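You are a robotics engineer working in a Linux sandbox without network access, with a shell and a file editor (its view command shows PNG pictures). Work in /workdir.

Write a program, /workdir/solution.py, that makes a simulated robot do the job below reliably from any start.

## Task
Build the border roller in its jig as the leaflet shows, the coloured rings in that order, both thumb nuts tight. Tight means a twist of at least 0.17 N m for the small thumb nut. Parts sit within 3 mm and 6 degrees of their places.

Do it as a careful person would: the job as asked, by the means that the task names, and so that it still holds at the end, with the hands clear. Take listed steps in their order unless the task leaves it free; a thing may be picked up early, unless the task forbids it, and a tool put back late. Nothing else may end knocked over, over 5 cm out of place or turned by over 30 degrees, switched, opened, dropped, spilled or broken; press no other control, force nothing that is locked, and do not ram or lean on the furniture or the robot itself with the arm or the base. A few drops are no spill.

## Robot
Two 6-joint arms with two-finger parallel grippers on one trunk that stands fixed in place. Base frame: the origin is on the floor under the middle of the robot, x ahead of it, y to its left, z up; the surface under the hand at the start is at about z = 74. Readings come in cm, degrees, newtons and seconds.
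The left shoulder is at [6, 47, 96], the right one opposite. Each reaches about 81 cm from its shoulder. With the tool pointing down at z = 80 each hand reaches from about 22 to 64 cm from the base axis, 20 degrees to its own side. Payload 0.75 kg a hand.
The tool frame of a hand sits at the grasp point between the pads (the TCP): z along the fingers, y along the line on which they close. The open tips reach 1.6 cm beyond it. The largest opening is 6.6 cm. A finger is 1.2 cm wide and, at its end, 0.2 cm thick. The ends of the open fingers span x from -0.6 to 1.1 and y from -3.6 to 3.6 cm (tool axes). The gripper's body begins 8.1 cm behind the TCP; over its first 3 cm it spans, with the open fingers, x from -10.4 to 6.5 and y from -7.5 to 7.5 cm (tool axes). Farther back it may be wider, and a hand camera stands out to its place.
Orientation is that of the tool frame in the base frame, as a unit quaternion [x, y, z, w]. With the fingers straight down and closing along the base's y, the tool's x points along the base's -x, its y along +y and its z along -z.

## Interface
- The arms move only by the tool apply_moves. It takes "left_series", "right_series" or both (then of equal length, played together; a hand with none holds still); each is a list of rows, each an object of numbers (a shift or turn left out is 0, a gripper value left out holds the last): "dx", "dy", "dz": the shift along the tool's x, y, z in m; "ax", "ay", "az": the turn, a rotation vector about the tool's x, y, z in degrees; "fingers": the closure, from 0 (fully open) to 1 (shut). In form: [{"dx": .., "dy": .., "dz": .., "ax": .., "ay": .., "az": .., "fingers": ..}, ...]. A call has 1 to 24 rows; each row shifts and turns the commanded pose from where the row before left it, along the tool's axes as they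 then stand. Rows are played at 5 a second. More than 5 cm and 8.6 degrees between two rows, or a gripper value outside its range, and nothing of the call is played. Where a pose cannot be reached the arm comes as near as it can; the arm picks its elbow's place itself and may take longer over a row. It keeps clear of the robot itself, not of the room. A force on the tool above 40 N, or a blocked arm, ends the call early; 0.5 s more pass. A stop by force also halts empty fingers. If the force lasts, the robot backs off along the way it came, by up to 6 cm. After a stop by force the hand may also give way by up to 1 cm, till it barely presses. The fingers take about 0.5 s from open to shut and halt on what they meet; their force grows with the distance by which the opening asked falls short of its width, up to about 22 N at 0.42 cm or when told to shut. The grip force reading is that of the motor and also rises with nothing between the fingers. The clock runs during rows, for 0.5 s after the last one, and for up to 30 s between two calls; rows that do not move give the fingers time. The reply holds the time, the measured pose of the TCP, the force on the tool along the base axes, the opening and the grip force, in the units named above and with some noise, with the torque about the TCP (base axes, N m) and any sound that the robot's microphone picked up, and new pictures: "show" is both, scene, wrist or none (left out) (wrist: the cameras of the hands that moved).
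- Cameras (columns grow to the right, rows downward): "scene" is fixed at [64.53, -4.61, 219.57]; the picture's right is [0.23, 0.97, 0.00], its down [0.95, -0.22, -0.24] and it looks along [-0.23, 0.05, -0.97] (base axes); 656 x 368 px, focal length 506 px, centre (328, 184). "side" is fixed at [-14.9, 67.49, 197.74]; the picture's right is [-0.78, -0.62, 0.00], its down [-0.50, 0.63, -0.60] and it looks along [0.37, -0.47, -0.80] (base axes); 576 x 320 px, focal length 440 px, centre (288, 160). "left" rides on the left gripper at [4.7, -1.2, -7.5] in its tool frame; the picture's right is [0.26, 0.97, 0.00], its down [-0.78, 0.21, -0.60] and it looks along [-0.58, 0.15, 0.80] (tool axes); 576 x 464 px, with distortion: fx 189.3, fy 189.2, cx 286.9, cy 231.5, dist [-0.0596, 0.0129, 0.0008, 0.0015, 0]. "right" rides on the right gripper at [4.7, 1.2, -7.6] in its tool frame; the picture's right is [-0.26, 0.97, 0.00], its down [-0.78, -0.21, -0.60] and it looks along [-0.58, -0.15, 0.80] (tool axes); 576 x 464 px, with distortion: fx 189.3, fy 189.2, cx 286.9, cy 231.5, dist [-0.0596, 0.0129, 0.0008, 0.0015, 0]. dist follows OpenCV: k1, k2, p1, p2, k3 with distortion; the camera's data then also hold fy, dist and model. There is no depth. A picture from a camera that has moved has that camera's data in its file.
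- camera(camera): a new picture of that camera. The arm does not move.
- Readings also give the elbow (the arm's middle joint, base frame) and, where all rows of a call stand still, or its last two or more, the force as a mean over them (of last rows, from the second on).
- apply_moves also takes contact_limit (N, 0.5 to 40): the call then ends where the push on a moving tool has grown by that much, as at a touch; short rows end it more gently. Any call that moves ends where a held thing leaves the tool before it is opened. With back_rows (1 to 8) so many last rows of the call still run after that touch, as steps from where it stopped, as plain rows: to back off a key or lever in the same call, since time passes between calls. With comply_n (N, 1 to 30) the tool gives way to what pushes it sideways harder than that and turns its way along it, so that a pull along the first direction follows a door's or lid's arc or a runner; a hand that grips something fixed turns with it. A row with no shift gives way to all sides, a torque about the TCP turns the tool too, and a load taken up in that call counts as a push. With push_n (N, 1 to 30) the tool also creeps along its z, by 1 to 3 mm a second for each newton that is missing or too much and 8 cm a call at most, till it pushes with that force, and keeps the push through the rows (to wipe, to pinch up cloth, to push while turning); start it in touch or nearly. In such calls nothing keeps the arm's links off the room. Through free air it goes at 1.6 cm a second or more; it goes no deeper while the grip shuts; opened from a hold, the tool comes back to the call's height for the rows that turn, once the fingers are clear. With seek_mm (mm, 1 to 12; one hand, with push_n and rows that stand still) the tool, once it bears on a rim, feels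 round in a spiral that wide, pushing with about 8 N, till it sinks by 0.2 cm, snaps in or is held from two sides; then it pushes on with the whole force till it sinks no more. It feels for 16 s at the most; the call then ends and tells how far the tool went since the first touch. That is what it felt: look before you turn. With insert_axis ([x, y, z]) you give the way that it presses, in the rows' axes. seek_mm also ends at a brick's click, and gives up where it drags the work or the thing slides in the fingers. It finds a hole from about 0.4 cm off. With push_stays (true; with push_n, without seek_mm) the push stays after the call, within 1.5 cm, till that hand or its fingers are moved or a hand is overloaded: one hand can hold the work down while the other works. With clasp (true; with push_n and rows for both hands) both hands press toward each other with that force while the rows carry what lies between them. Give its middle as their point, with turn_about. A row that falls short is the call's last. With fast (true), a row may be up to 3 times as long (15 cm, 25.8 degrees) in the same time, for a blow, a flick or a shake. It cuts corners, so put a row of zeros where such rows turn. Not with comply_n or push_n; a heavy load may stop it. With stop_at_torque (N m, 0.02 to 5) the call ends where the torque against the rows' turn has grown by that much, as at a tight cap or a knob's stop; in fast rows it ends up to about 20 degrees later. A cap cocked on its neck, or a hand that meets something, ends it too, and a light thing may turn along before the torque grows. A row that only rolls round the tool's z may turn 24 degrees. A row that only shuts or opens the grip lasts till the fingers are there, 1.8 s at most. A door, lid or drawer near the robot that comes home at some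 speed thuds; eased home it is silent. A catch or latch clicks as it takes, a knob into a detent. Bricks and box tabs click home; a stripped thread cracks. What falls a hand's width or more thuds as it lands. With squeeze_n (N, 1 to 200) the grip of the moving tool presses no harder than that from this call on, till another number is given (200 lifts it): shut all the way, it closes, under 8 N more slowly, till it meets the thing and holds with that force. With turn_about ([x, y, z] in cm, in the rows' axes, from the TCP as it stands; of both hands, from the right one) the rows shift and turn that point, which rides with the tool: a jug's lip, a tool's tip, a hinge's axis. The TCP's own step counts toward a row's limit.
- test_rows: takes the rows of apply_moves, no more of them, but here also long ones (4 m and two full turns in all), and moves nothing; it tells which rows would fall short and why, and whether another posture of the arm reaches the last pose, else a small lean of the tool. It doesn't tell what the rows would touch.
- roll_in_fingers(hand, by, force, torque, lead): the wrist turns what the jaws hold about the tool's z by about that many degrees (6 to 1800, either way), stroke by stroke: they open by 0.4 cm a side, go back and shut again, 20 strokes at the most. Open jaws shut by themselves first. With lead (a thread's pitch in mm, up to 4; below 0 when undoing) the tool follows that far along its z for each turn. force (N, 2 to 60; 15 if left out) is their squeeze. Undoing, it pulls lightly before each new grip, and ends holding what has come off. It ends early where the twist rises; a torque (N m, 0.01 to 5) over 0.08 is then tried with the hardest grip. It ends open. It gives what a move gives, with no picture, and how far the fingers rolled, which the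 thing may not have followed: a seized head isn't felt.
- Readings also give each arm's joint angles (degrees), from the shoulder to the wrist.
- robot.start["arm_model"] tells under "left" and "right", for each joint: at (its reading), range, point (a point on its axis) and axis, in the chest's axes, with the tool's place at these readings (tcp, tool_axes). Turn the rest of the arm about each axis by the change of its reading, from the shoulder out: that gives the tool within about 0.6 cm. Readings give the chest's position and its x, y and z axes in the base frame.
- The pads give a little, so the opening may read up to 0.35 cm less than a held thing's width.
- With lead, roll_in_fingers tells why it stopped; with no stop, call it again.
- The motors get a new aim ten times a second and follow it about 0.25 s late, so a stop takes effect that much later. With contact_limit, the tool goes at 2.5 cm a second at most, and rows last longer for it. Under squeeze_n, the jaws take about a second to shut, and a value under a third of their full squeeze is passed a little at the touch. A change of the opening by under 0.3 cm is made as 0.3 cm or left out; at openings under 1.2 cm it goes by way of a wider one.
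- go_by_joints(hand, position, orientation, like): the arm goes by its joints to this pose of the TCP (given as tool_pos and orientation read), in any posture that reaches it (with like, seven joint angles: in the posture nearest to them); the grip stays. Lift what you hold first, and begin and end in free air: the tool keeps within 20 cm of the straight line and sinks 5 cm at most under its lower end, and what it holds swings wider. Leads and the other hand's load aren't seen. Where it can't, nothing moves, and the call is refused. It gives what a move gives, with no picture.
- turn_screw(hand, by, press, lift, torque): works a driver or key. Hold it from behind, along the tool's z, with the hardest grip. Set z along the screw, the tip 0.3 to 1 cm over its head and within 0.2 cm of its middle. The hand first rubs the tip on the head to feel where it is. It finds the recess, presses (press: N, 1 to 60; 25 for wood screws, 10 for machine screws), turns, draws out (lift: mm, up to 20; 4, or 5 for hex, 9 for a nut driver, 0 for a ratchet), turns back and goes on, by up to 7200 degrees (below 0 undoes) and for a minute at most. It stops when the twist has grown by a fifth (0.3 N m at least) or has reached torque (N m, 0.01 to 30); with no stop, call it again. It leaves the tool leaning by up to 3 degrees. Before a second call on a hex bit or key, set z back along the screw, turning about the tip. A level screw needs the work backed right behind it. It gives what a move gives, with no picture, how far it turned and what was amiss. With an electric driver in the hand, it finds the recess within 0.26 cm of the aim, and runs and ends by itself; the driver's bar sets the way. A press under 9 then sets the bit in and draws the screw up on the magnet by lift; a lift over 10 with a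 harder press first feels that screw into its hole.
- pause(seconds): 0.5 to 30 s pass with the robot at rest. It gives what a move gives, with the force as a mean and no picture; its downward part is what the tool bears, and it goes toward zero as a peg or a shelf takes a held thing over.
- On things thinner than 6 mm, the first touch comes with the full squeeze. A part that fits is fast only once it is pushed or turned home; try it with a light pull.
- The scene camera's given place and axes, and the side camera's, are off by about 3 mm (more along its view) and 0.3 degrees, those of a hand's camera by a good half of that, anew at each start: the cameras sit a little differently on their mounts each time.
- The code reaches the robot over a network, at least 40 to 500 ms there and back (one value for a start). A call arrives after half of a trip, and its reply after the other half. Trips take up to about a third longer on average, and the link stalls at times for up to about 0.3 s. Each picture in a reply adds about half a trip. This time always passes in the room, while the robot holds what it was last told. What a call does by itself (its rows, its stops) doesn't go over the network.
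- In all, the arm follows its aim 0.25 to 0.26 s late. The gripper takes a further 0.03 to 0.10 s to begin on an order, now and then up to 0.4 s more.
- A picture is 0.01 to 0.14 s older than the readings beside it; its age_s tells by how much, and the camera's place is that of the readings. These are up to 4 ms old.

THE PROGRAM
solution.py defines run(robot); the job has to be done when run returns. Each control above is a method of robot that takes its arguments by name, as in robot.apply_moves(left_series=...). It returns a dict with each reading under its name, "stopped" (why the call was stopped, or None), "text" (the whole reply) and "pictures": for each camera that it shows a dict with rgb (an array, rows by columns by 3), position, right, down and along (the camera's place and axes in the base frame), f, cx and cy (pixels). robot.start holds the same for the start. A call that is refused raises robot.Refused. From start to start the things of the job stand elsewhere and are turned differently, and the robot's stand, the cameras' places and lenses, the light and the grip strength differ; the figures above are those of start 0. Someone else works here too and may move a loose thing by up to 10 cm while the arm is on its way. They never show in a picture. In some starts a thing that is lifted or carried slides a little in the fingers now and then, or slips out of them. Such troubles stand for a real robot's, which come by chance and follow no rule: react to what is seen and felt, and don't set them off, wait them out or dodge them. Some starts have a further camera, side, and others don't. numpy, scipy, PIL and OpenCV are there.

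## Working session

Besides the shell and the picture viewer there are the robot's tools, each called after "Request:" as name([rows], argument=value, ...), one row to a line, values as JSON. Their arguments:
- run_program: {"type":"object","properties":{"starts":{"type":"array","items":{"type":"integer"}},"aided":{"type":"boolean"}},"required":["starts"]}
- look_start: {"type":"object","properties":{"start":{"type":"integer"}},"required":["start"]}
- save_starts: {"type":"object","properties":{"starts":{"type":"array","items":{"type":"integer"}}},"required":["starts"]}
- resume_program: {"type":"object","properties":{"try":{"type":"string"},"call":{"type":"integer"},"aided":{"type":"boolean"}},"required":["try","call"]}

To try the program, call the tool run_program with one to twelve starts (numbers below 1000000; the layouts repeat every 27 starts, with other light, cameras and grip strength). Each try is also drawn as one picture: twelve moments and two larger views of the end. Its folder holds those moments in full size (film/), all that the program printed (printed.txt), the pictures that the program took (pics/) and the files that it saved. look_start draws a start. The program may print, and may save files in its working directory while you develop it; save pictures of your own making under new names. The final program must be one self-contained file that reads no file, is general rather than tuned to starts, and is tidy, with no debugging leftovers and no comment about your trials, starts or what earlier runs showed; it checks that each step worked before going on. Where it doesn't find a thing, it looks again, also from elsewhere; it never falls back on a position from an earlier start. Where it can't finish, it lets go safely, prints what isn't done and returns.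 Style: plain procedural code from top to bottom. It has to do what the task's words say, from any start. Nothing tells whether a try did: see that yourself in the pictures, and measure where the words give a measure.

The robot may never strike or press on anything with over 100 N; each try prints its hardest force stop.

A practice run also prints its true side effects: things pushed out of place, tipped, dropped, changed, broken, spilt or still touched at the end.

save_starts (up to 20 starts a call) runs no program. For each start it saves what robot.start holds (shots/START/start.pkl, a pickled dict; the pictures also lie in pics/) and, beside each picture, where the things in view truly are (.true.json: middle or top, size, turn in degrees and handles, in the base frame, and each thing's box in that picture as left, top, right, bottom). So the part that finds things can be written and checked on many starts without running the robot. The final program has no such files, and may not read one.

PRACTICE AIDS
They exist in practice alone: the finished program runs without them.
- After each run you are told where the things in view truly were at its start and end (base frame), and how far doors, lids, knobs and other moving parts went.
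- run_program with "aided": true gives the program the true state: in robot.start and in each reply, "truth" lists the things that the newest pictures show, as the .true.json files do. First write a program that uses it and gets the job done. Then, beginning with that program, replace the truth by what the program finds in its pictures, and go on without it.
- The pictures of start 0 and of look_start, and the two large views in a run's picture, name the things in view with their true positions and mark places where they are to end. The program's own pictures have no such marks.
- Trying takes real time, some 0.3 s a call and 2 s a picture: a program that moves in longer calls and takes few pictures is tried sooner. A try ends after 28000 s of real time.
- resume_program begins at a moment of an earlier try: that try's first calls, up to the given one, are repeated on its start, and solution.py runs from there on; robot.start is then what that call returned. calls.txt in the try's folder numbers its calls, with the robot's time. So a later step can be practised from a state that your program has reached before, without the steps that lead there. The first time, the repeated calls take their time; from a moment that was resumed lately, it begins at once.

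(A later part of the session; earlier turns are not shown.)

Request:
run_program(starts=[3,7,9,10,20,22,24,16,14,19,4,8])

```text
start 3: the program ran to its end; ended at 316 s after 142 calls; force stops 0; side effects: none; picture: runs/027_start3/film.png
truly, at the start (base frame, cm): white bush middle [33.5, -16.4, 74.4], turned -54.0 degrees; square core middle [59.5, 12.5, 79.1], turned -90.0 degrees; black bar ring middle [53.2, 33.5, 75.3], turned -165.0 degrees; red dot ring middle [64.5, -17.2, 75.4], turned -126.0 degrees; yellow diamond ring middle [37.7, 24.0, 75.4], turned -4.0 degrees; green leaf ring middle [37.9, -32.4, 75.7], turned -87.0 degrees; yellow diamond ring middle [59.4, 20.7, 75.4], turned 139.0 degrees; red dot ring middle [48.2, 11.2, 75.4], turned -3.0 degrees; black bar ring middle [38.4, -7.7, 75.3], turned -145.0 degrees; end disc middle [47.7, -35.1, 75.3], turned -56.0 degrees; white bush middle [62.4, 3.0, 75.3], turned 69.0 degrees; blue side plate middle [60.5, -26.5, 76.0], turned -90.0 degrees; small thumb nut middle [47.9, -19.3, 75.6], turned 59.0 degrees; small thumb nut middle [53.6, -20.5, 75.6], turned 127.0 degrees; blue roller frame middle [54.5, -4.6, 81.4], turned -90.0 degrees; roller work board middle [51.0, -1.0, 76.0], turned -90.0 degrees
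truly, at the end (base frame, cm): white bush middle [54.6, 3.2, 75.9], turned -9.0 degrees; square core middle [54.6, 3.2, 80.5], turned -124.0 degrees; black bar ring middle [53.2, 33.5, 75.3], turned -165.0 degrees; red dot ring middle [64.5, -17.2, 75.4], turned -126.0 degrees; yellow diamond ring middle [37.7, 24.0, 75.4], turned -4.0 degrees; green leaf ring middle [37.9, -32.4, 75.7], turned -87.0 degrees; yellow diamond ring middle [59.4, 20.7, 75.4], turned 139.0 degrees; red dot ring middle [48.2, 11.2, 75.4], turned -3.0 degrees; black bar ring middle [54.6, 3.2, 77.1], turned -125.0 degrees; end disc middle [47.7, -35.1, 75.3], turned -56.0 degrees; white bush middle [60.8, 8.6, 75.3], turned 66.0 degrees; blue side plate middle [60.5, -26.5, 76.0], turned -90.0 degrees; small thumb nut middle [47.9, -19.3, 75.6], turned 59.0 degrees; small thumb nut middle [53.6, -20.5, 75.6], turned 127.0 degrees; blue roller frame middle [54.4, -4.5, 81.5], turned -92.0 degrees; roller work board middle [51.0, -1.0, 76.0], turned -90.0 degrees
real 572 s

start 7: the program ran to its end; ended at 319 s after 130 calls; force stops 0; side effects: none; picture: runs/027_start7/film.png
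truly, at the start (base frame, cm): white bush middle [28.3, -2.1, 74.4], turned 116.0 degrees; square core middle [57.9, 8.8, 79.1], turned -5.0 degrees; black bar ring middle [42.0, 32.0, 75.3], turned 103.0 degrees; red dot ring middle [36.4, -3.0, 75.4], turned 106.0 degrees; yellow diamond ring middle [33.2, 22.0, 75.4], turned -163.0 degrees; green leaf ring middle [34.9, -33.5, 75.7], turned -103.0 degrees; yellow diamond ring middle [54.5, 24.4, 75.4], turned 136.0 degrees; red dot ring middle [45.3, 10.0, 75.4], turned -116.0 degrees; black bar ring middle [33.8, -13.0, 75.3], turned 163.0 degrees; end disc middle [48.8, -36.1, 75.3], turned 97.0 degrees; white bush middle [54.3, 1.1, 75.3], turned -153.0 degrees; blue side plate middle [55.5, -26.5, 76.0], turned -90.0 degrees; small thumb nut middle [56.8, -7.8, 75.6], turned 2.0 degrees; small thumb nut middle [60.9, -17.1, 75.6], turned 177.0 degrees; blue roller frame middle [49.5, -4.6, 81.4], turned -90.0 degrees; roller work board middle [46.0, -1.0, 76.0], turned -90.0 degrees
truly, at the end (base frame, cm): white bush middle [49.7, 3.2, 75.9], turned 88.0 degrees; square core middle [49.7, 3.2, 80.5], turned -36.0 degrees; black bar ring middle [42.0, 32.0, 75.3], turned 103.0 degrees; red dot ring middle [36.4, -3.0, 75.4], turned 106.0 degrees; yellow diamond ring middle [33.2, 22.0, 75.4], turned -163.0 degrees; green leaf ring middle [34.9, -33.5, 75.7], turned -103.0 degrees; yellow diamond ring middle [54.5, 24.4, 75.4], turned 136.0 degrees; red dot ring middle [45.3, 10.0, 75.4], turned -116.0 degrees; black bar ring middle [49.7, 3.2, 77.1], turned 144.0 degrees; end disc middle [48.8, -36.1, 75.3], turned 97.0 degrees; white bush middle [54.5, 9.7, 75.3], turned -148.0 degrees; blue side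 plate middle [55.5, -26.5, 76.0], turned -90.0 degrees; small thumb nut middle [56.8, -7.8, 75.6], turned 1.0 degrees; small thumb nut middle [60.9, -17.1, 75.6], turned 177.0 degrees; blue roller frame middle [49.4, -4.5, 81.5], turned -92.0 degrees; roller work board middle [46.0, -1.0, 76.0], turned -90.0 degrees
real 602 s

start 9: the program ran to its end; ended at 401 s after 159 calls; force stops 0; side effects: none; picture: runs/027_start9/film.png
truly, at the start (base frame, cm): white bush middle [28.0, -7.9, 74.4], turned 70.0 degrees; square core middle [54.3, 15.0, 79.1], turned 94.0 degrees; black bar ring middle [47.6, 36.9, 75.3], turned -132.0 degrees; red dot ring middle [42.9, -3.7, 75.4], turned -60.0 degrees; yellow diamond ring middle [29.7, 22.9, 75.3], turned 107.0 degrees; green leaf ring middle [35.8, -28.8, 75.7], turned 78.0 degrees; yellow diamond ring middle [59.3, 30.9, 75.4], turned 86.0 degrees; red dot ring middle [44.7, 21.8, 75.4], turned 72.0 degrees; black bar ring middle [41.1, -20.3, 75.3], turned -155.0 degrees; end disc middle [48.2, -25.2, 75.3], turned -89.0 degrees; white bush middle [36.5, 6.0, 75.3], turned -90.0 degrees; blue side plate middle [55.5, -21.5, 76.0], turned -90.0 degrees; small thumb nut middle [53.2, -13.1, 75.6], turned -29.0 degrees; small thumb nut middle [58.0, -0.9, 75.6], turned -5.0 degrees; blue roller frame middle [49.5, 0.4, 81.4], turned -90.0 degrees; roller work board middle [46.0, 4.0, 76.0], turned -90.0 degrees
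truly, at the end (base frame, cm): white bush middle [49.4, 8.3, 75.9], turned 88.0 degrees; square core middle [49.4, 8.3, 80.5], turned 157.0 degrees; black bar ring middle [49.4, 8.3, 77.1], turned 67.0 degrees; red dot ring middle [42.9, -3.7, 75.4], turned -60.0 degrees; yellow diamond ring middle [29.6, 22.9, 75.3], turned 107.0 degrees; green leaf ring middle [35.8, -28.8, 75.7], turned 78.0 degrees; yellow diamond ring middle [59.3, 30.9, 75.4], turned 86.0 degrees; red dot ring middle [44.7, 21.8, 75.4], turned 72.0 degrees; black bar ring middle [41.1, -20.3, 75.3], turned -155.0 degrees; end disc middle [48.2, -25.2, 75.3], turned -89.0 degrees; white bush middle [36.5, 6.0, 75.3], turned -90.0 degrees; blue side plate middle [55.5, -21.5, 76.0], turned -90.0 degrees; small thumb nut middle [53.2, -13.1, 75.6], turned -29.0 degrees; small thumb nut middle [61.0, -6.3, 76.1], turned 52.0 degrees; blue roller frame middle [49.5, 0.6, 81.5], turned -89.0 degrees; roller work board middle [46.0, 4.0, 76.0], turned -90.0 degrees
116 Setback: the nut has moved
118 Setback: the nut is not where it was
real 705 s

start 10: the program ran to its end; ended at 341 s after 110 calls; force stops 0; side effects: none; picture: runs/027_start10/film.png
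truly, at the start (base frame, cm): white bush middle [30.8, 7.0, 75.3], turned 23.0 degrees; square core middle [52.5, 16.3, 79.1], turned 140.0 degrees; black bar ring middle [45.3, 38.5, 75.3], turned 79.0 degrees; red dot ring middle [33.9, -0.7, 75.4], turned -137.0 degrees; yellow diamond ring middle [30.1, 27.4, 75.4], turned -19.0 degrees; green leaf ring middle [43.2, -32.9, 75.7], turned 50.0 degrees; yellow diamond ring middle [63.2, 24.5, 75.1], turned 87.0 degrees; red dot ring middle [44.9, 15.1, 75.4], turned -168.0 degrees; black bar ring middle [59.5, -3.7, 75.3], turned -112.0 degrees; end disc middle [33.2, -33.9, 75.3], turned -138.0 degrees; white bush middle [49.8, -19.8, 75.3], turned -37.0 degrees; blue side plate middle [55.5, -21.5, 76.0], turned -90.0 degrees; small thumb nut middle [56.4, 4.1, 75.6], turned -108.0 degrees; small thumb nut middle [38.8, -8.4, 75.6], turned -118.0 degrees; blue roller frame middle [49.5, 0.4, 81.4], turned -90.0 degrees; roller work board middle [46.0, 4.0, 76.0], turned -90.0 degrees
truly, at the end (base frame, cm): white bush middle [49.5, 8.3, 75.9], turned 77.0 degrees; square core middle [49.5, 8.3, 80.5], turned -129.0 degrees; black bar ring middle [49.5, 8.3, 77.1], turned 51.0 degrees; red dot ring middle [33.9, -0.7, 75.4], turned -137.0 degrees; yellow diamond ring middle [30.1, 27.4, 75.4], turned -19.0 degrees; green leaf ring middle [43.2, -32.9, 75.7], turned 50.0 degrees; yellow diamond ring middle [63.2, 24.5, 75.1], turned 87.0 degrees; red dot ring middle [44.9, 15.1, 75.4], turned -168.0 degrees; black bar ring middle [59.5, -3.7, 75.3], turned -112.0 degrees; end disc middle [33.2, -33.9, 75.3], turned -138.0 degrees; white bush middle [49.8, -19.8, 75.3], turned -37.0 degrees; blue side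 plate middle [55.5, -21.5, 76.0], turned -90.0 degrees; small thumb nut middle [56.6, 5.7, 76.1], turned 169.0 degrees; small thumb nut middle [38.8, -8.4, 75.6], turned -118.0 degrees; blue roller frame middle [49.5, 0.6, 81.5], turned -90.0 degrees; roller work board middle [46.0, 4.0, 76.0], turned -90.0 degrees
76 Setback: the nut is not where it was
79 Setback: the nut is not where it was
83 Setback: the nut is not where it was
87 Setback: the nut is not where it was
real 572 s

start 20: the program ran to its end; ended at 295 s after 111 calls; force stops 0; side effects: none; picture: runs/027_start20/film.png
truly, at the start (base frame, cm): white bush middle [28.5, 13.5, 74.4], turned -117.0 degrees; square core middle [57.4, 13.0, 79.1], turned 109.0 degrees; black bar ring middle [55.0, 28.1, 75.3], turned 92.0 degrees; red dot ring middle [61.6, -9.5, 75.4], turned 164.0 degrees; yellow diamond ring middle [37.6, 25.4, 75.4], turned -87.0 degrees; green leaf ring middle [34.5, -36.4, 75.7], turned -59.0 degrees; yellow diamond ring middle [62.8, 21.2, 75.2], turned -82.0 degrees; red dot ring middle [44.6, 9.0, 75.4], turned -178.0 degrees; black bar ring middle [59.6, -0.3, 75.3], turned -30.0 degrees; end disc middle [52.3, -37.3, 75.3], turned 134.0 degrees; white bush middle [55.7, -14.5, 75.3], turned -77.0 degrees; blue side plate middle [55.5, -26.5, 76.0], turned -90.0 degrees; small thumb nut middle [44.4, -9.1, 75.6], turned -62.0 degrees; small thumb nut middle [34.9, -23.1, 75.6], turned 59.0 degrees; blue roller frame middle [49.5, -4.6, 81.4], turned -90.0 degrees; roller work board middle [46.0, -1.0, 76.0], turned -90.0 degrees
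truly, at the end (base frame, cm): white bush middle [49.8, 3.2, 75.9], turned -177.0 degrees; square core middle [49.7, 3.2, 80.5], turned 126.0 degrees; black bar ring middle [55.0, 28.1, 75.3], turned 92.0 degrees; red dot ring middle [61.6, -9.5, 75.4], turned 164.0 degrees; yellow diamond ring middle [37.6, 25.4, 75.4], turned -87.0 degrees; green leaf ring middle [34.5, -36.4, 75.7], turned -59.0 degrees; yellow diamond ring middle [62.9, 21.2, 75.2], turned -82.0 degrees; red dot ring middle [44.6, 9.0, 75.4], turned -178.0 degrees; black bar ring middle [49.7, 3.3, 77.1], turned -55.0 degrees; end disc middle [52.3, -37.3, 75.3], turned 134.0 degrees; white bush middle [55.7, -14.5, 75.3], turned -77.0 degrees; blue side plate middle [55.5, -26.5, 76.0], turned -90.0 degrees; small thumb nut middle [44.4, -9.1, 75.6], turned -62.0 degrees; small thumb nut middle [34.9, -23.1, 75.6], turned 59.0 degrees; blue roller frame middle [49.5, -4.5, 81.5], turned -92.0 degrees; roller work board middle [46.0, -1.0, 76.0], turned -90.0 degrees
80 Setback: the black ring has moved
real 570 s

start 22: the program ran to its end; ended at 322 s after 124 calls; force stops 0; side effects: none; picture: runs/027_start22/film.png
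truly, at the start (base frame, cm): white bush middle [48.3, 38.7, 75.3], turned 102.0 degrees; square core middle [64.4, 9.3, 79.1], turned -21.0 degrees; black bar ring middle [55.6, 27.7, 75.3], turned -36.0 degrees; red dot ring middle [61.5, -8.8, 75.4], turned 11.0 degrees; yellow diamond ring middle [40.0, 24.4, 75.4], turned 151.0 degrees; green leaf ring middle [39.0, -33.6, 75.7], turned 46.0 degrees; yellow diamond ring middle [66.5, 25.2, 75.4], turned -90.0 degrees; red dot ring middle [51.8, 14.6, 75.4], turned 77.0 degrees; black bar ring middle [42.2, -10.4, 75.3], turned 84.0 degrees; end disc middle [54.2, -38.2, 75.3], turned 46.0 degrees; white bush middle [40.4, -3.2, 75.3], turned 153.0 degrees; blue side plate middle [60.5, -26.5, 76.0], turned -90.0 degrees; small thumb nut middle [49.5, -16.7, 75.6], turned -49.0 degrees; small thumb nut middle [57.0, -18.8, 75.6], turned -62.0 degrees; blue roller frame middle [54.5, -4.6, 81.4], turned -90.0 degrees; roller work board middle [51.0, -1.0, 76.0], turned -90.0 degrees
truly, at the end (base frame, cm): white bush middle [48.6, 38.5, 75.3], turned 102.0 degrees; square core middle [54.7, 2.9, 80.5], turned -17.0 degrees; black bar ring middle [54.7, 3.0, 77.1], turned -17.0 degrees; red dot ring middle [63.3, -14.2, 75.4], turned 11.0 degrees; yellow diamond ring middle [40.3, 24.2, 75.4], turned 151.0 degrees; green leaf ring middle [39.2, -33.8, 75.7], turned 46.0 degrees; yellow diamond ring middle [66.8, 24.9, 75.4], turned -90.0 degrees; red dot ring middle [52.1, 14.4, 75.4], turned 76.0 degrees; black bar ring middle [42.4, -10.6, 75.3], turned 83.0 degrees; end disc middle [54.4, -38.4, 75.3], turned 46.0 degrees; white bush middle [54.8, 2.9, 75.9], turned -177.0 degrees; blue side plate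 middle [60.7, -26.7, 76.0], turned -90.0 degrees; small thumb nut middle [49.7, -16.9, 75.6], turned -49.0 degrees; small thumb nut middle [57.2, -19.0, 75.6], turned -62.0 degrees; blue roller frame middle [54.8, -4.7, 81.5], turned -89.0 degrees; roller work board middle [51.3, -1.2, 76.0], turned -90.0 degrees
real 603 s

start 24: the program ran to its end; ended at 329 s after 145 calls; force stops 0; side effects: none; picture: runs/027_start24/film.png
truly, at the start (base frame, cm): white bush middle [31.3, 3.7, 75.3], turned -86.0 degrees; square core middle [54.5, 12.5, 79.1], turned -90.0 degrees; black bar ring middle [46.0, 27.6, 75.3], turned -61.0 degrees; red dot ring middle [60.8, -13.1, 75.4], turned -35.0 degrees; yellow diamond ring middle [36.0, 21.5, 75.4], turned -64.0 degrees; green leaf ring middle [37.8, -30.2, 75.7], turned 177.0 degrees; yellow diamond ring middle [60.8, 20.7, 75.4], turned -86.0 degrees; red dot ring middle [44.5, 12.5, 75.4], turned -25.0 degrees; black bar ring middle [45.4, -22.3, 75.3], turned -25.0 degrees; end disc middle [46.8, -38.4, 75.3], turned -26.0 degrees; white bush middle [59.0, -0.9, 75.3], turned -166.0 degrees; blue side plate middle [55.5, -26.5, 76.0], turned -90.0 degrees; small thumb nut middle [43.6, -11.2, 75.6], turned -18.0 degrees; small thumb nut middle [37.5, -17.8, 75.6], turned -5.0 degrees; blue roller frame middle [49.5, -4.6, 81.4], turned -90.0 degrees; roller work board middle [46.0, -1.0, 76.0], turned -90.0 degrees
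truly, at the end (base frame, cm): white bush middle [49.7, 3.2, 75.9], turned -107.0 degrees; square core middle [49.7, 3.1, 80.5], turned -13.0 degrees; black bar ring middle [49.7, 3.1, 77.1], turned 166.0 degrees; red dot ring middle [60.8, -13.1, 75.4], turned -35.0 degrees; yellow diamond ring middle [36.0, 21.5, 75.4], turned -64.0 degrees; green leaf ring middle [37.8, -30.2, 75.7], turned 177.0 degrees; yellow diamond ring middle [60.8, 20.7, 75.4], turned -86.0 degrees; red dot ring middle [44.5, 12.5, 75.4], turned -25.0 degrees; black bar ring middle [45.4, -22.3, 75.3], turned -25.0 degrees; end disc middle [46.8, -38.4, 75.3], turned -26.0 degrees; white bush middle [61.1, 7.4, 75.3], turned -174.0 degrees; blue side plate middle [55.5, -26.5, 76.0], turned -90.0 degrees; small thumb nut middle [43.6, -11.2, 75.6], turned -18.0 degrees; small thumb nut middle [37.5, -17.8, 75.6], turned -5.0 degrees; blue roller frame middle [49.4, -4.5, 81.5], turned -92.0 degrees; roller work board middle [46.0, -1.0, 76.0], turned -90.0 degrees
65 Setback: the core is not where it was
real 594 s

start 16: the program ran to its end; ended at 604 s after 233 calls; force stops 0; side effects: none; picture: runs/027_start16/film.png
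truly, at the start (base frame, cm): white bush middle [28.2, 6.6, 74.4], turned -25.0 degrees; square core middle [59.2, 9.3, 79.1], turned -51.0 degrees; black bar ring middle [43.5, 34.3, 75.3], turned -104.0 degrees; red dot ring middle [56.8, -15.5, 75.4], turned -111.0 degrees; yellow diamond ring middle [32.4, 21.6, 75.4], turned -124.0 degrees; green leaf ring middle [37.6, -35.8, 75.7], turned 175.0 degrees; yellow diamond ring middle [57.8, 26.0, 75.4], turned -13.0 degrees; red dot ring middle [44.5, 12.5, 75.4], turned -25.0 degrees; black bar ring middle [33.4, -21.8, 75.3], turned 56.0 degrees; end disc middle [44.7, -33.5, 75.3], turned 99.0 degrees; white bush middle [34.0, -1.7, 75.3], turned 136.0 degrees; blue side plate middle [55.5, -26.5, 76.0], turned -90.0 degrees; small thumb nut middle [61.2, -4.7, 75.6], turned -131.0 degrees; small thumb nut middle [59.1, 2.5, 75.6], turned -141.0 degrees; blue roller frame middle [49.5, -4.6, 81.4], turned -90.0 degrees; roller work board middle [46.0, -1.0, 76.0], turned -90.0 degrees
truly, at the end (base frame, cm): white bush middle [28.2, 6.6, 74.4], turned -25.0 degrees; square core middle [50.1, 2.6, 80.5], turned 13.0 degrees; black bar ring middle [50.1, 2.6, 77.1], turned 103.0 degrees; red dot ring middle [57.3, -16.1, 75.4], turned -111.0 degrees; yellow diamond ring middle [33.1, 21.1, 75.4], turned -124.0 degrees; green leaf ring middle [38.0, -36.3, 75.7], turned 174.0 degrees; yellow diamond ring middle [58.5, 25.4, 75.4], turned -13.0 degrees; red dot ring middle [45.1, 11.9, 75.4], turned -25.0 degrees; black bar ring middle [33.9, -22.3, 75.3], turned 56.0 degrees; end disc middle [45.1, -34.1, 75.3], turned 99.0 degrees; white bush middle [50.1, 2.6, 75.9], turned -162.0 degrees; blue side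 plate middle [56.0, -27.1, 76.0], turned -90.0 degrees; small thumb nut middle [61.8, -5.3, 75.6], turned -131.0 degrees; small thumb nut middle [42.6, -9.5, 75.6], turned -87.0 degrees; blue roller frame middle [50.0, -5.0, 81.5], turned -91.0 degrees; roller work board middle [46.6, -1.6, 76.0], turned -90.0 degrees
21 Setback: the bush is not where it was
207 Setback: the black ring does not go on
real 1034 s

start 14: the program ran to its end; ended at 281 s after 118 calls; force stops 0; side effects: none; picture: runs/027_start14/film.png
truly, at the start (base frame, cm): white bush middle [29.3, 12.4, 75.3], turned -8.0 degrees; square core middle [55.0, 17.0, 79.1], turned 166.0 degrees; black bar ring middle [43.0, 37.6, 75.3], turned -128.0 degrees; red dot ring middle [30.7, -6.9, 75.4], turned 84.0 degrees; yellow diamond ring middle [32.5, 27.9, 75.4], turned -26.0 degrees; green leaf ring middle [43.4, -25.2, 75.7], turned -134.0 degrees; yellow diamond ring middle [54.8, 24.4, 75.4], turned 90.0 degrees; red dot ring middle [41.3, 21.2, 75.4], turned -99.0 degrees; black bar ring middle [31.0, -15.0, 75.3], turned -12.0 degrees; end disc middle [27.7, -33.4, 75.3], turned 69.0 degrees; white bush middle [53.0, -3.2, 75.3], turned -63.0 degrees; blue side plate middle [50.5, -21.5, 76.0], turned -90.0 degrees; small thumb nut middle [50.3, 5.5, 75.6], turned 121.0 degrees; small thumb nut middle [59.0, -4.5, 74.7], turned -102.0 degrees; blue roller frame middle [44.5, 0.4, 81.4], turned -90.0 degrees; roller work board middle [41.0, 4.0, 76.0], turned -90.0 degrees
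truly, at the end (base frame, cm): white bush middle [44.5, 8.3, 75.9], turned -81.0 degrees; square core middle [44.4, 8.3, 80.5], turned 131.0 degrees; black bar ring middle [43.0, 37.6, 75.3], turned -128.0 degrees; red dot ring middle [30.7, -6.9, 75.4], turned 84.0 degrees; yellow diamond ring middle [32.5, 27.9, 75.4], turned -26.0 degrees; green leaf ring middle [43.4, -25.2, 75.7], turned -134.0 degrees; yellow diamond ring middle [54.8, 24.4, 75.4], turned 90.0 degrees; red dot ring middle [41.3, 21.2, 75.4], turned -99.0 degrees; black bar ring middle [44.4, 8.3, 77.1], turned -49.0 degrees; end disc middle [27.7, -33.4, 75.3], turned 69.0 degrees; white bush middle [53.0, -3.2, 75.3], turned -63.0 degrees; blue side plate middle [50.5, -21.5, 76.0], turned -90.0 degrees; small thumb nut middle [37.1, -4.2, 75.6], turned -153.0 degrees; small thumb nut middle [59.0, -4.5, 74.7], turned -102.0 degrees; blue roller frame middle [44.5, 0.6, 81.5], turned -90.0 degrees; roller work board middle [41.0, 4.0, 76.0], turned -90.0 degrees
real 477 s

start 19: the program ran to its end; ended at 291 s after 111 calls; force stops 0; side effects: none; picture: runs/027_start19/film.png
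truly, at the start (base frame, cm): white bush middle [28.2, 14.4, 74.4], turned -177.0 degrees; square core middle [51.1, 21.1, 79.1], turned -123.0 degrees; black bar ring middle [48.2, 40.4, 75.3], turned -13.0 degrees; red dot ring middle [62.4, -9.0, 75.3], turned 101.0 degrees; yellow diamond ring middle [39.9, 30.6, 75.4], turned -8.0 degrees; green leaf ring middle [36.3, -27.9, 75.7], turned -79.0 degrees; yellow diamond ring middle [61.4, 25.4, 75.4], turned -74.0 degrees; red dot ring middle [43.5, 13.4, 75.4], turned 4.0 degrees; black bar ring middle [36.0, -15.0, 75.3], turned -12.0 degrees; end disc middle [49.4, -32.5, 75.3], turned 46.0 degrees; white bush middle [36.5, -7.0, 75.3], turned -94.0 degrees; blue side plate middle [55.5, -21.5, 76.0], turned -90.0 degrees; small thumb nut middle [44.6, -7.8, 75.6], turned 120.0 degrees; small thumb nut middle [58.0, 6.4, 75.6], turned 50.0 degrees; blue roller frame middle [49.5, 0.4, 81.4], turned -90.0 degrees; roller work board middle [46.0, 4.0, 76.0], turned -90.0 degrees
truly, at the end (base frame, cm): white bush middle [28.2, 14.4, 74.4], turned -177.0 degrees; square core middle [49.5, 8.3, 80.5], turned 139.0 degrees; black bar ring middle [49.6, 8.3, 77.1], turned -41.0 degrees; red dot ring middle [62.4, -9.0, 75.3], turned 101.0 degrees; yellow diamond ring middle [39.9, 30.6, 75.4], turned -8.0 degrees; green leaf ring middle [36.3, -27.9, 75.7], turned -79.0 degrees; yellow diamond ring middle [61.4, 25.4, 75.4], turned -74.0 degrees; red dot ring middle [43.5, 13.4, 75.4], turned 4.0 degrees; black bar ring middle [36.0, -15.0, 75.3], turned -12.0 degrees; end disc middle [49.4, -32.5, 75.3], turned 46.0 degrees; white bush middle [49.6, 8.2, 75.9], turned -74.0 degrees; blue side plate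 middle [55.5, -21.5, 76.0], turned -90.0 degrees; small thumb nut middle [44.6, -7.8, 75.6], turned 120.0 degrees; small thumb nut middle [38.1, -6.1, 75.6], turned 137.0 degrees; blue roller frame middle [49.5, 0.6, 81.5], turned -90.0 degrees; roller work board middle [46.0, 4.0, 76.0], turned -90.0 degrees
real 513 s

start 4: the program ran to its end; ended at 255 s after 104 calls; force stops 0; side effects: none; picture: runs/027_start4/film.png
truly, at the start (base frame, cm): white bush middle [34.6, 24.1, 75.0], turned 159.0 degrees; square core middle [59.9, 10.7, 79.1], turned 11.0 degrees; black bar ring middle [51.4, 36.8, 75.3], turned -48.0 degrees; red dot ring middle [53.1, -18.9, 75.4], turned -64.0 degrees; yellow diamond ring middle [37.3, 18.0, 75.4], turned -167.0 degrees; green leaf ring middle [36.6, -36.6, 75.7], turned -32.0 degrees; yellow diamond ring middle [66.0, 21.0, 75.4], turned 169.0 degrees; red dot ring middle [50.7, 11.4, 75.4], turned 154.0 degrees; black bar ring middle [38.7, -18.5, 75.3], turned 113.0 degrees; end disc middle [55.3, -34.3, 75.3], turned 9.0 degrees; white bush middle [66.0, -18.0, 75.3], turned 149.0 degrees; blue side plate middle [60.5, -26.5, 76.0], turned -90.0 degrees; small thumb nut middle [45.7, -9.3, 75.6], turned -134.0 degrees; small thumb nut middle [66.4, -11.7, 75.6], turned -44.0 degrees; blue roller frame middle [54.5, -4.6, 81.4], turned -90.0 degrees; roller work board middle [51.0, -1.0, 76.0], turned -90.0 degrees
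truly, at the end (base frame, cm): square core middle [54.7, 3.2, 80.5], turned 55.0 degrees; black bar ring middle [54.7, 3.1, 77.1], turned -125.0 degrees; red dot ring middle [53.1, -18.9, 75.4], turned -64.0 degrees; yellow diamond ring middle [37.3, 18.0, 75.4], turned -167.0 degrees; green leaf ring middle [36.6, -36.6, 75.7], turned -31.0 degrees; yellow diamond ring middle [66.0, 21.0, 75.4], turned 169.0 degrees; red dot ring middle [50.7, 11.4, 75.4], turned 154.0 degrees; black bar ring middle [38.7, -18.5, 75.3], turned 113.0 degrees; end disc middle [55.3, -34.3, 75.3], turned 10.0 degrees; white bush middle [66.0, -18.0, 75.3], turned 149.0 degrees; blue side plate middle [60.5, -26.5, 76.0], turned -90.0 degrees; small thumb nut middle [45.7, -9.3, 75.6], turned -134.0 degrees; small thumb nut middle [66.4, -11.7, 75.6], turned -44.0 degrees; blue roller frame middle [54.4, -4.4, 81.5], turned -92.0 degrees; roller work board middle [51.0, -1.0, 76.0], turned -90.0 degrees; border roller leaflet middle [85.9, -3.1, 87.3], turned -81.0 degrees
real 486 s

start 8: the program ran to its end; ended at 270 s after 106 calls; force stops 0; side effects: none; picture: runs/027_start8/film.png
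truly, at the start (base frame, cm): white bush middle [28.8, -5.6, 74.4], turned 24.0 degrees; square core middle [61.0, 8.5, 79.1], turned -168.0 degrees; black bar ring middle [47.3, 33.1, 75.3], turned -17.0 degrees; red dot ring middle [57.2, -12.9, 75.4], turned -23.0 degrees; yellow diamond ring middle [40.1, 25.6, 75.4], turned 2.0 degrees; green leaf ring middle [33.2, -38.2, 75.7], turned -37.0 degrees; yellow diamond ring middle [60.9, 21.2, 75.4], turned 136.0 degrees; red dot ring middle [44.5, 12.5, 75.4], turned -25.0 degrees; black bar ring middle [35.2, -18.8, 75.3], turned 72.0 degrees; end disc middle [41.5, -31.2, 75.3], turned -5.0 degrees; white bush middle [43.5, -19.5, 75.3], turned -145.0 degrees; blue side plate middle [55.5, -26.5, 76.0], turned -90.0 degrees; small thumb nut middle [43.7, -12.3, 75.6], turned 76.0 degrees; small thumb nut middle [33.2, 0.1, 75.6], turned 69.0 degrees; blue roller frame middle [49.5, -4.6, 81.4], turned -90.0 degrees; roller work board middle [46.0, -1.0, 76.0], turned -90.0 degrees
truly, at the end (base frame, cm): white bush middle [49.5, 3.3, 76.1], turned -25.0 degrees; square core middle [61.0, 8.5, 79.1], turned -168.0 degrees; black bar ring middle [47.3, 33.1, 75.3], turned -17.0 degrees; red dot ring middle [57.2, -12.9, 75.4], turned -23.0 degrees; yellow diamond ring middle [40.1, 25.6, 75.4], turned 2.0 degrees; green leaf ring middle [33.2, -38.2, 75.7], turned -37.0 degrees; yellow diamond ring middle [60.9, 21.2, 75.4], turned 136.0 degrees; red dot ring middle [44.5, 12.5, 75.4], turned -25.0 degrees; black bar ring middle [35.2, -18.8, 75.3], turned 72.0 degrees; end disc middle [41.5, -31.2, 75.3], turned -5.0 degrees; white bush middle [43.5, -19.5, 75.3], turned -145.0 degrees; blue side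 plate middle [55.5, -26.5, 76.0], turned -90.0 degrees; small thumb nut middle [43.7, -12.3, 75.6], turned 76.0 degrees; small thumb nut middle [33.2, 0.1, 75.6], turned 69.0 degrees
32 Setback: the fingers missed the bush
73 Setback: the fingers missed the core
76 Setback: the core is not where it was
90 Setback: the core is not where it was
92 Setback: the core has moved
95 Setback: the core is not where it was
98 Setback: the core has moved
101 Setback: the core is not where it was
103 Setback: the core has moved
106 Not done: fit the core, fit the black ring, fit the red ring, fit the yellow ring, fit the green ring, fit the yellow ring, fit the red ring, fit the black ring, fit the end disc, fit the bush, fit the side plate, fit the nut, fit the nut, tighten a nut, tighten a nut.
real 466 s
```

```bash
cd /workdir && cut -c1-170 runs/027_start8/dev.txt; cat dev.py ov.py
```

```text
  20   54  list 14 True 14
  20   54 CP fit the bush real 181
  20   54  plan bush 0.86 left [28.93 -6.45 74.1 ]
  21   89      again 0.76 [-0.01  0.03  0.02 -0.02 -0.08  0.  ]
  23   92      again 0.66 [ 0.04 -0.03 -0.   -0.02 -0.01 -0.  ]
  32  101 Setback: the fingers missed the bush
  32  101 CP fit the bush real 251
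  32  101  plan bush 0.86 left [28.96 -6.45 74.12]
  33  106      again 0.75 [-0.02  0.04  0.03  0.03  0.03  0.  ]
  35  108      again 0.69 [-0.01  0.01  0.   -0.02  0.01 -0.  ]
  43  117      held 0.79 [ 0.01  0.01 -0.    0.06  0.05 -0.03]
  43  117  took 1.99 33.00 [-0.05  0.01  0.03  0.03 -0.08  0.27]
  45  124      held 0.75 [ 0.    0.03 -0.    0.19  0.07 -0.11]
  45  124      work 0.60 moved [-0.02 -0.03  0.08 -0.22] jig [46.15 -1.79 75.  ]
  49  128    peck 13.10 OK f-0.00 l0.23 z-0.83 t-0.0,1.2 y-0.1 hd -5
  57  137    peck 10.80 OK f-0.23 l0.12 z-1.03 t-0.1,1.3 y0.2 hd -4
  60  144      work 0.59 moved [-0.01  0.04  0.05  0.34] jig [46.17 -1.79 75.02]
  60  144      axle 0.67 [ 0.02  0.02 -0.06]
  60  144 CP fit the core real 324
  60  144  plan core 0.09 right [ 41.72 -32.04  75.05]
  62  154      again 0.41 [-0.04  0.04  0.03 -0.7   0.12 -3.27]
  64  158      again 0.33 [ 0.03 -0.03 -0.03 -0.96 -0.19 -2.47]
  73  168 Setback: the fingers missed the core
  73  168 CP fit the core real 345
  73  168  plan core 0.09 right [ 41.71 -32.02  75.05]
  74  171      again 0.34 [-0.04 -0.    0.05  0.32 -0.02 -3.87]
  76  174 Setback: the core is not where it was
  76  174 CP fit the core real 353
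  77  177  list 1 False 13
  78  181  list 2 False 13
  80  188  list 3 False 13
  87  211  list 10 True 14
  87  211  plan core 0.09 right [ 41.75 -32.04  75.09]
  88  219      again 0.42 [-0.07  0.    0.09  0.12  0.19 -6.28]
  90  222 Setback: the core is not where it was
  90  222 CP fit the core real 406
  91  225  list 1 True 14
  91  225  plan core 0.09 right [ 41.88 -31.96  74.89]
  92  230 Setback: the core has moved
  92  230 CP fit the core real 415
  92  230  plan core 0.09 right [ 41.69 -32.01  75.22]
  93  233      again 0.43 [ 0.02 -0.01 -0.14 -0.18 -0.5  -5.06]
  95  237 Setback: the core is not where it was
  95  237 CP fit the core real 425
  96  239  list 1 False 13
  97  244  list 2 True 14
  97  244  plan core 0.09 right [ 41.73 -32.05  75.09]
  98  250 Setback: the core has moved
  98  250 CP fit the core real 442
  98  250  plan core 0.09 right [ 41.73 -32.02  75.13]
  99  254      again 0.41 [-0.04  0.   -0.04 -0.14 -0.08 -5.27]
 101  258 Setback: the core is not where it was
 101  258 CP fit the core real 451
 102  260  list 1 True 14
 102  260  plan core 0.09 right [ 41.87 -32.    74.92]
 103  265 Setback: the core has moved
 106  270 Not done: fit the core, fit the black ring, fit the red ring, fit the yellow ring, fit the green ring, fit the yellow ring, fit the red ring, fit the black ring
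import pickle,sys,json,glob,time
for _f in sorted(glob.glob('/workdir/src/[a-k]_*.py')): exec(compile(open(_f).read(),_f,'exec'))
from scipy.optimize import least_squares
np.set_printoptions(linewidth=200,suppress=True,precision=2,legacy='1.25')
def save(n,im): cv2.imwrite('/workdir/v/'+n+'.png',im[:,:,::-1])
def grid(ims,cols):
    H=max(i.shape[0] for i in ims);W=max(i.shape[1] for i in ims)
    ims=[cv2.copyMakeBorder(i,0,H-i.shape[0],0,W-i.shape[1],0) for i in ims]
    while len(ims)%cols: ims.append(ims[0]*0)
    return np.vstack([np.hstack(ims[r:r+cols]) for r in range(0,len(ims),cols)])
def zoom(view,uvs,size=400,centre=None,half=None,label='',gamma=0.75):
    if not isinstance(uvs,list): uvs=[uvs]
    if centre is None or half is None: al=np.concatenate(uvs)
    if centre is None: centre=(al.min(0)+al.max(0))/2
    if half is None: half=max((al.max(0)-al.min(0)).max()/2+10,20)
    sc=size/2/half
    A=np.array([[sc,0,size/2-sc*centre[0]],[0,sc,size/2-sc*centre[1]]])
    im=cv2.warpAffine(view['rgb'],A,(size,size),flags=cv2.INTER_CUBIC)
    im=(255*(im/255.)**gamma).astype(np.uint8)
    for uv,col in zip(uvs,[(0,255,0),(255,0,255),(0,255,255),(255,255,0),(255,128,0)]*4):
        for u,v in uv@A[:,:2].T+A[:,2]:
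            if abs(u)<3000 and abs(v)<3000: cv2.circle(im,(int(round(u)),int(round(v))),1,col,-1)
    cv2.putText(im,str(label),(3,13),0,0.45,(255,255,0),1)
    return im
def load(run,start='*'):
    f=glob.glob('/workdir/runs/%03d_start%s/log.pkl'%(run,start))[0]
    st,views,log=pickle.load(open(f,'rb')); S.clear(); S.update(st)
    for v in views:
        if v['rgb'].ndim<3: v['rgb']=cv2.imdecode(v['rgb'],1)
        v['img']=cv2.GaussianBlur(v['rgb'].astype(np.float32),(0,0),0.6)
    return views,log,int(f.split('start')[1].split('/')[0])
def truth(s): return json.load(open(f'/workdir/shots/{s%27}/pics/000_scene.true.json'))['things']
exec(open('dev.py').read())
# ov.py run start size half n... : overlay of see_work fit
DEV={}
V,log,s=load(int(sys.argv[1]),sys.argv[2]); size,half=int(sys.argv[3]),int(sys.argv[4])
ims=[]
for n in sys.argv[5:]:
    plain=n.endswith('p'); n=int(n.rstrip('p'))
    v=[v for v in V if v['n']==n][0]; S.clear(); S.update(pickle.loads(pickle.dumps(v['S']))); hand=v['hand']
    see_work(hand,v); arm=S[hand]
    held=[(KINDS[arm['part']['kind']]['shapes'],arm['part']['T'])] if arm['part'] else []
    uvs=[edges_of(v,FRAME,S['frame'],bodies()+held)[1]]+[edges_of(v,s_,T,bodies()+held)[1] for s_,T in held]+[np.concatenate([edges_of(v,KINDS[p['kind']]['shapes'],p['T'],bodies()+held)[1] for p in fitted()]+[np.zeros((0,2))])]
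    ims.append(zoom(v,[] if plain else uvs,size,np.array([287,175.]),half,n))
save('a',grid(ims,min(len(ims),1600//size)))
```

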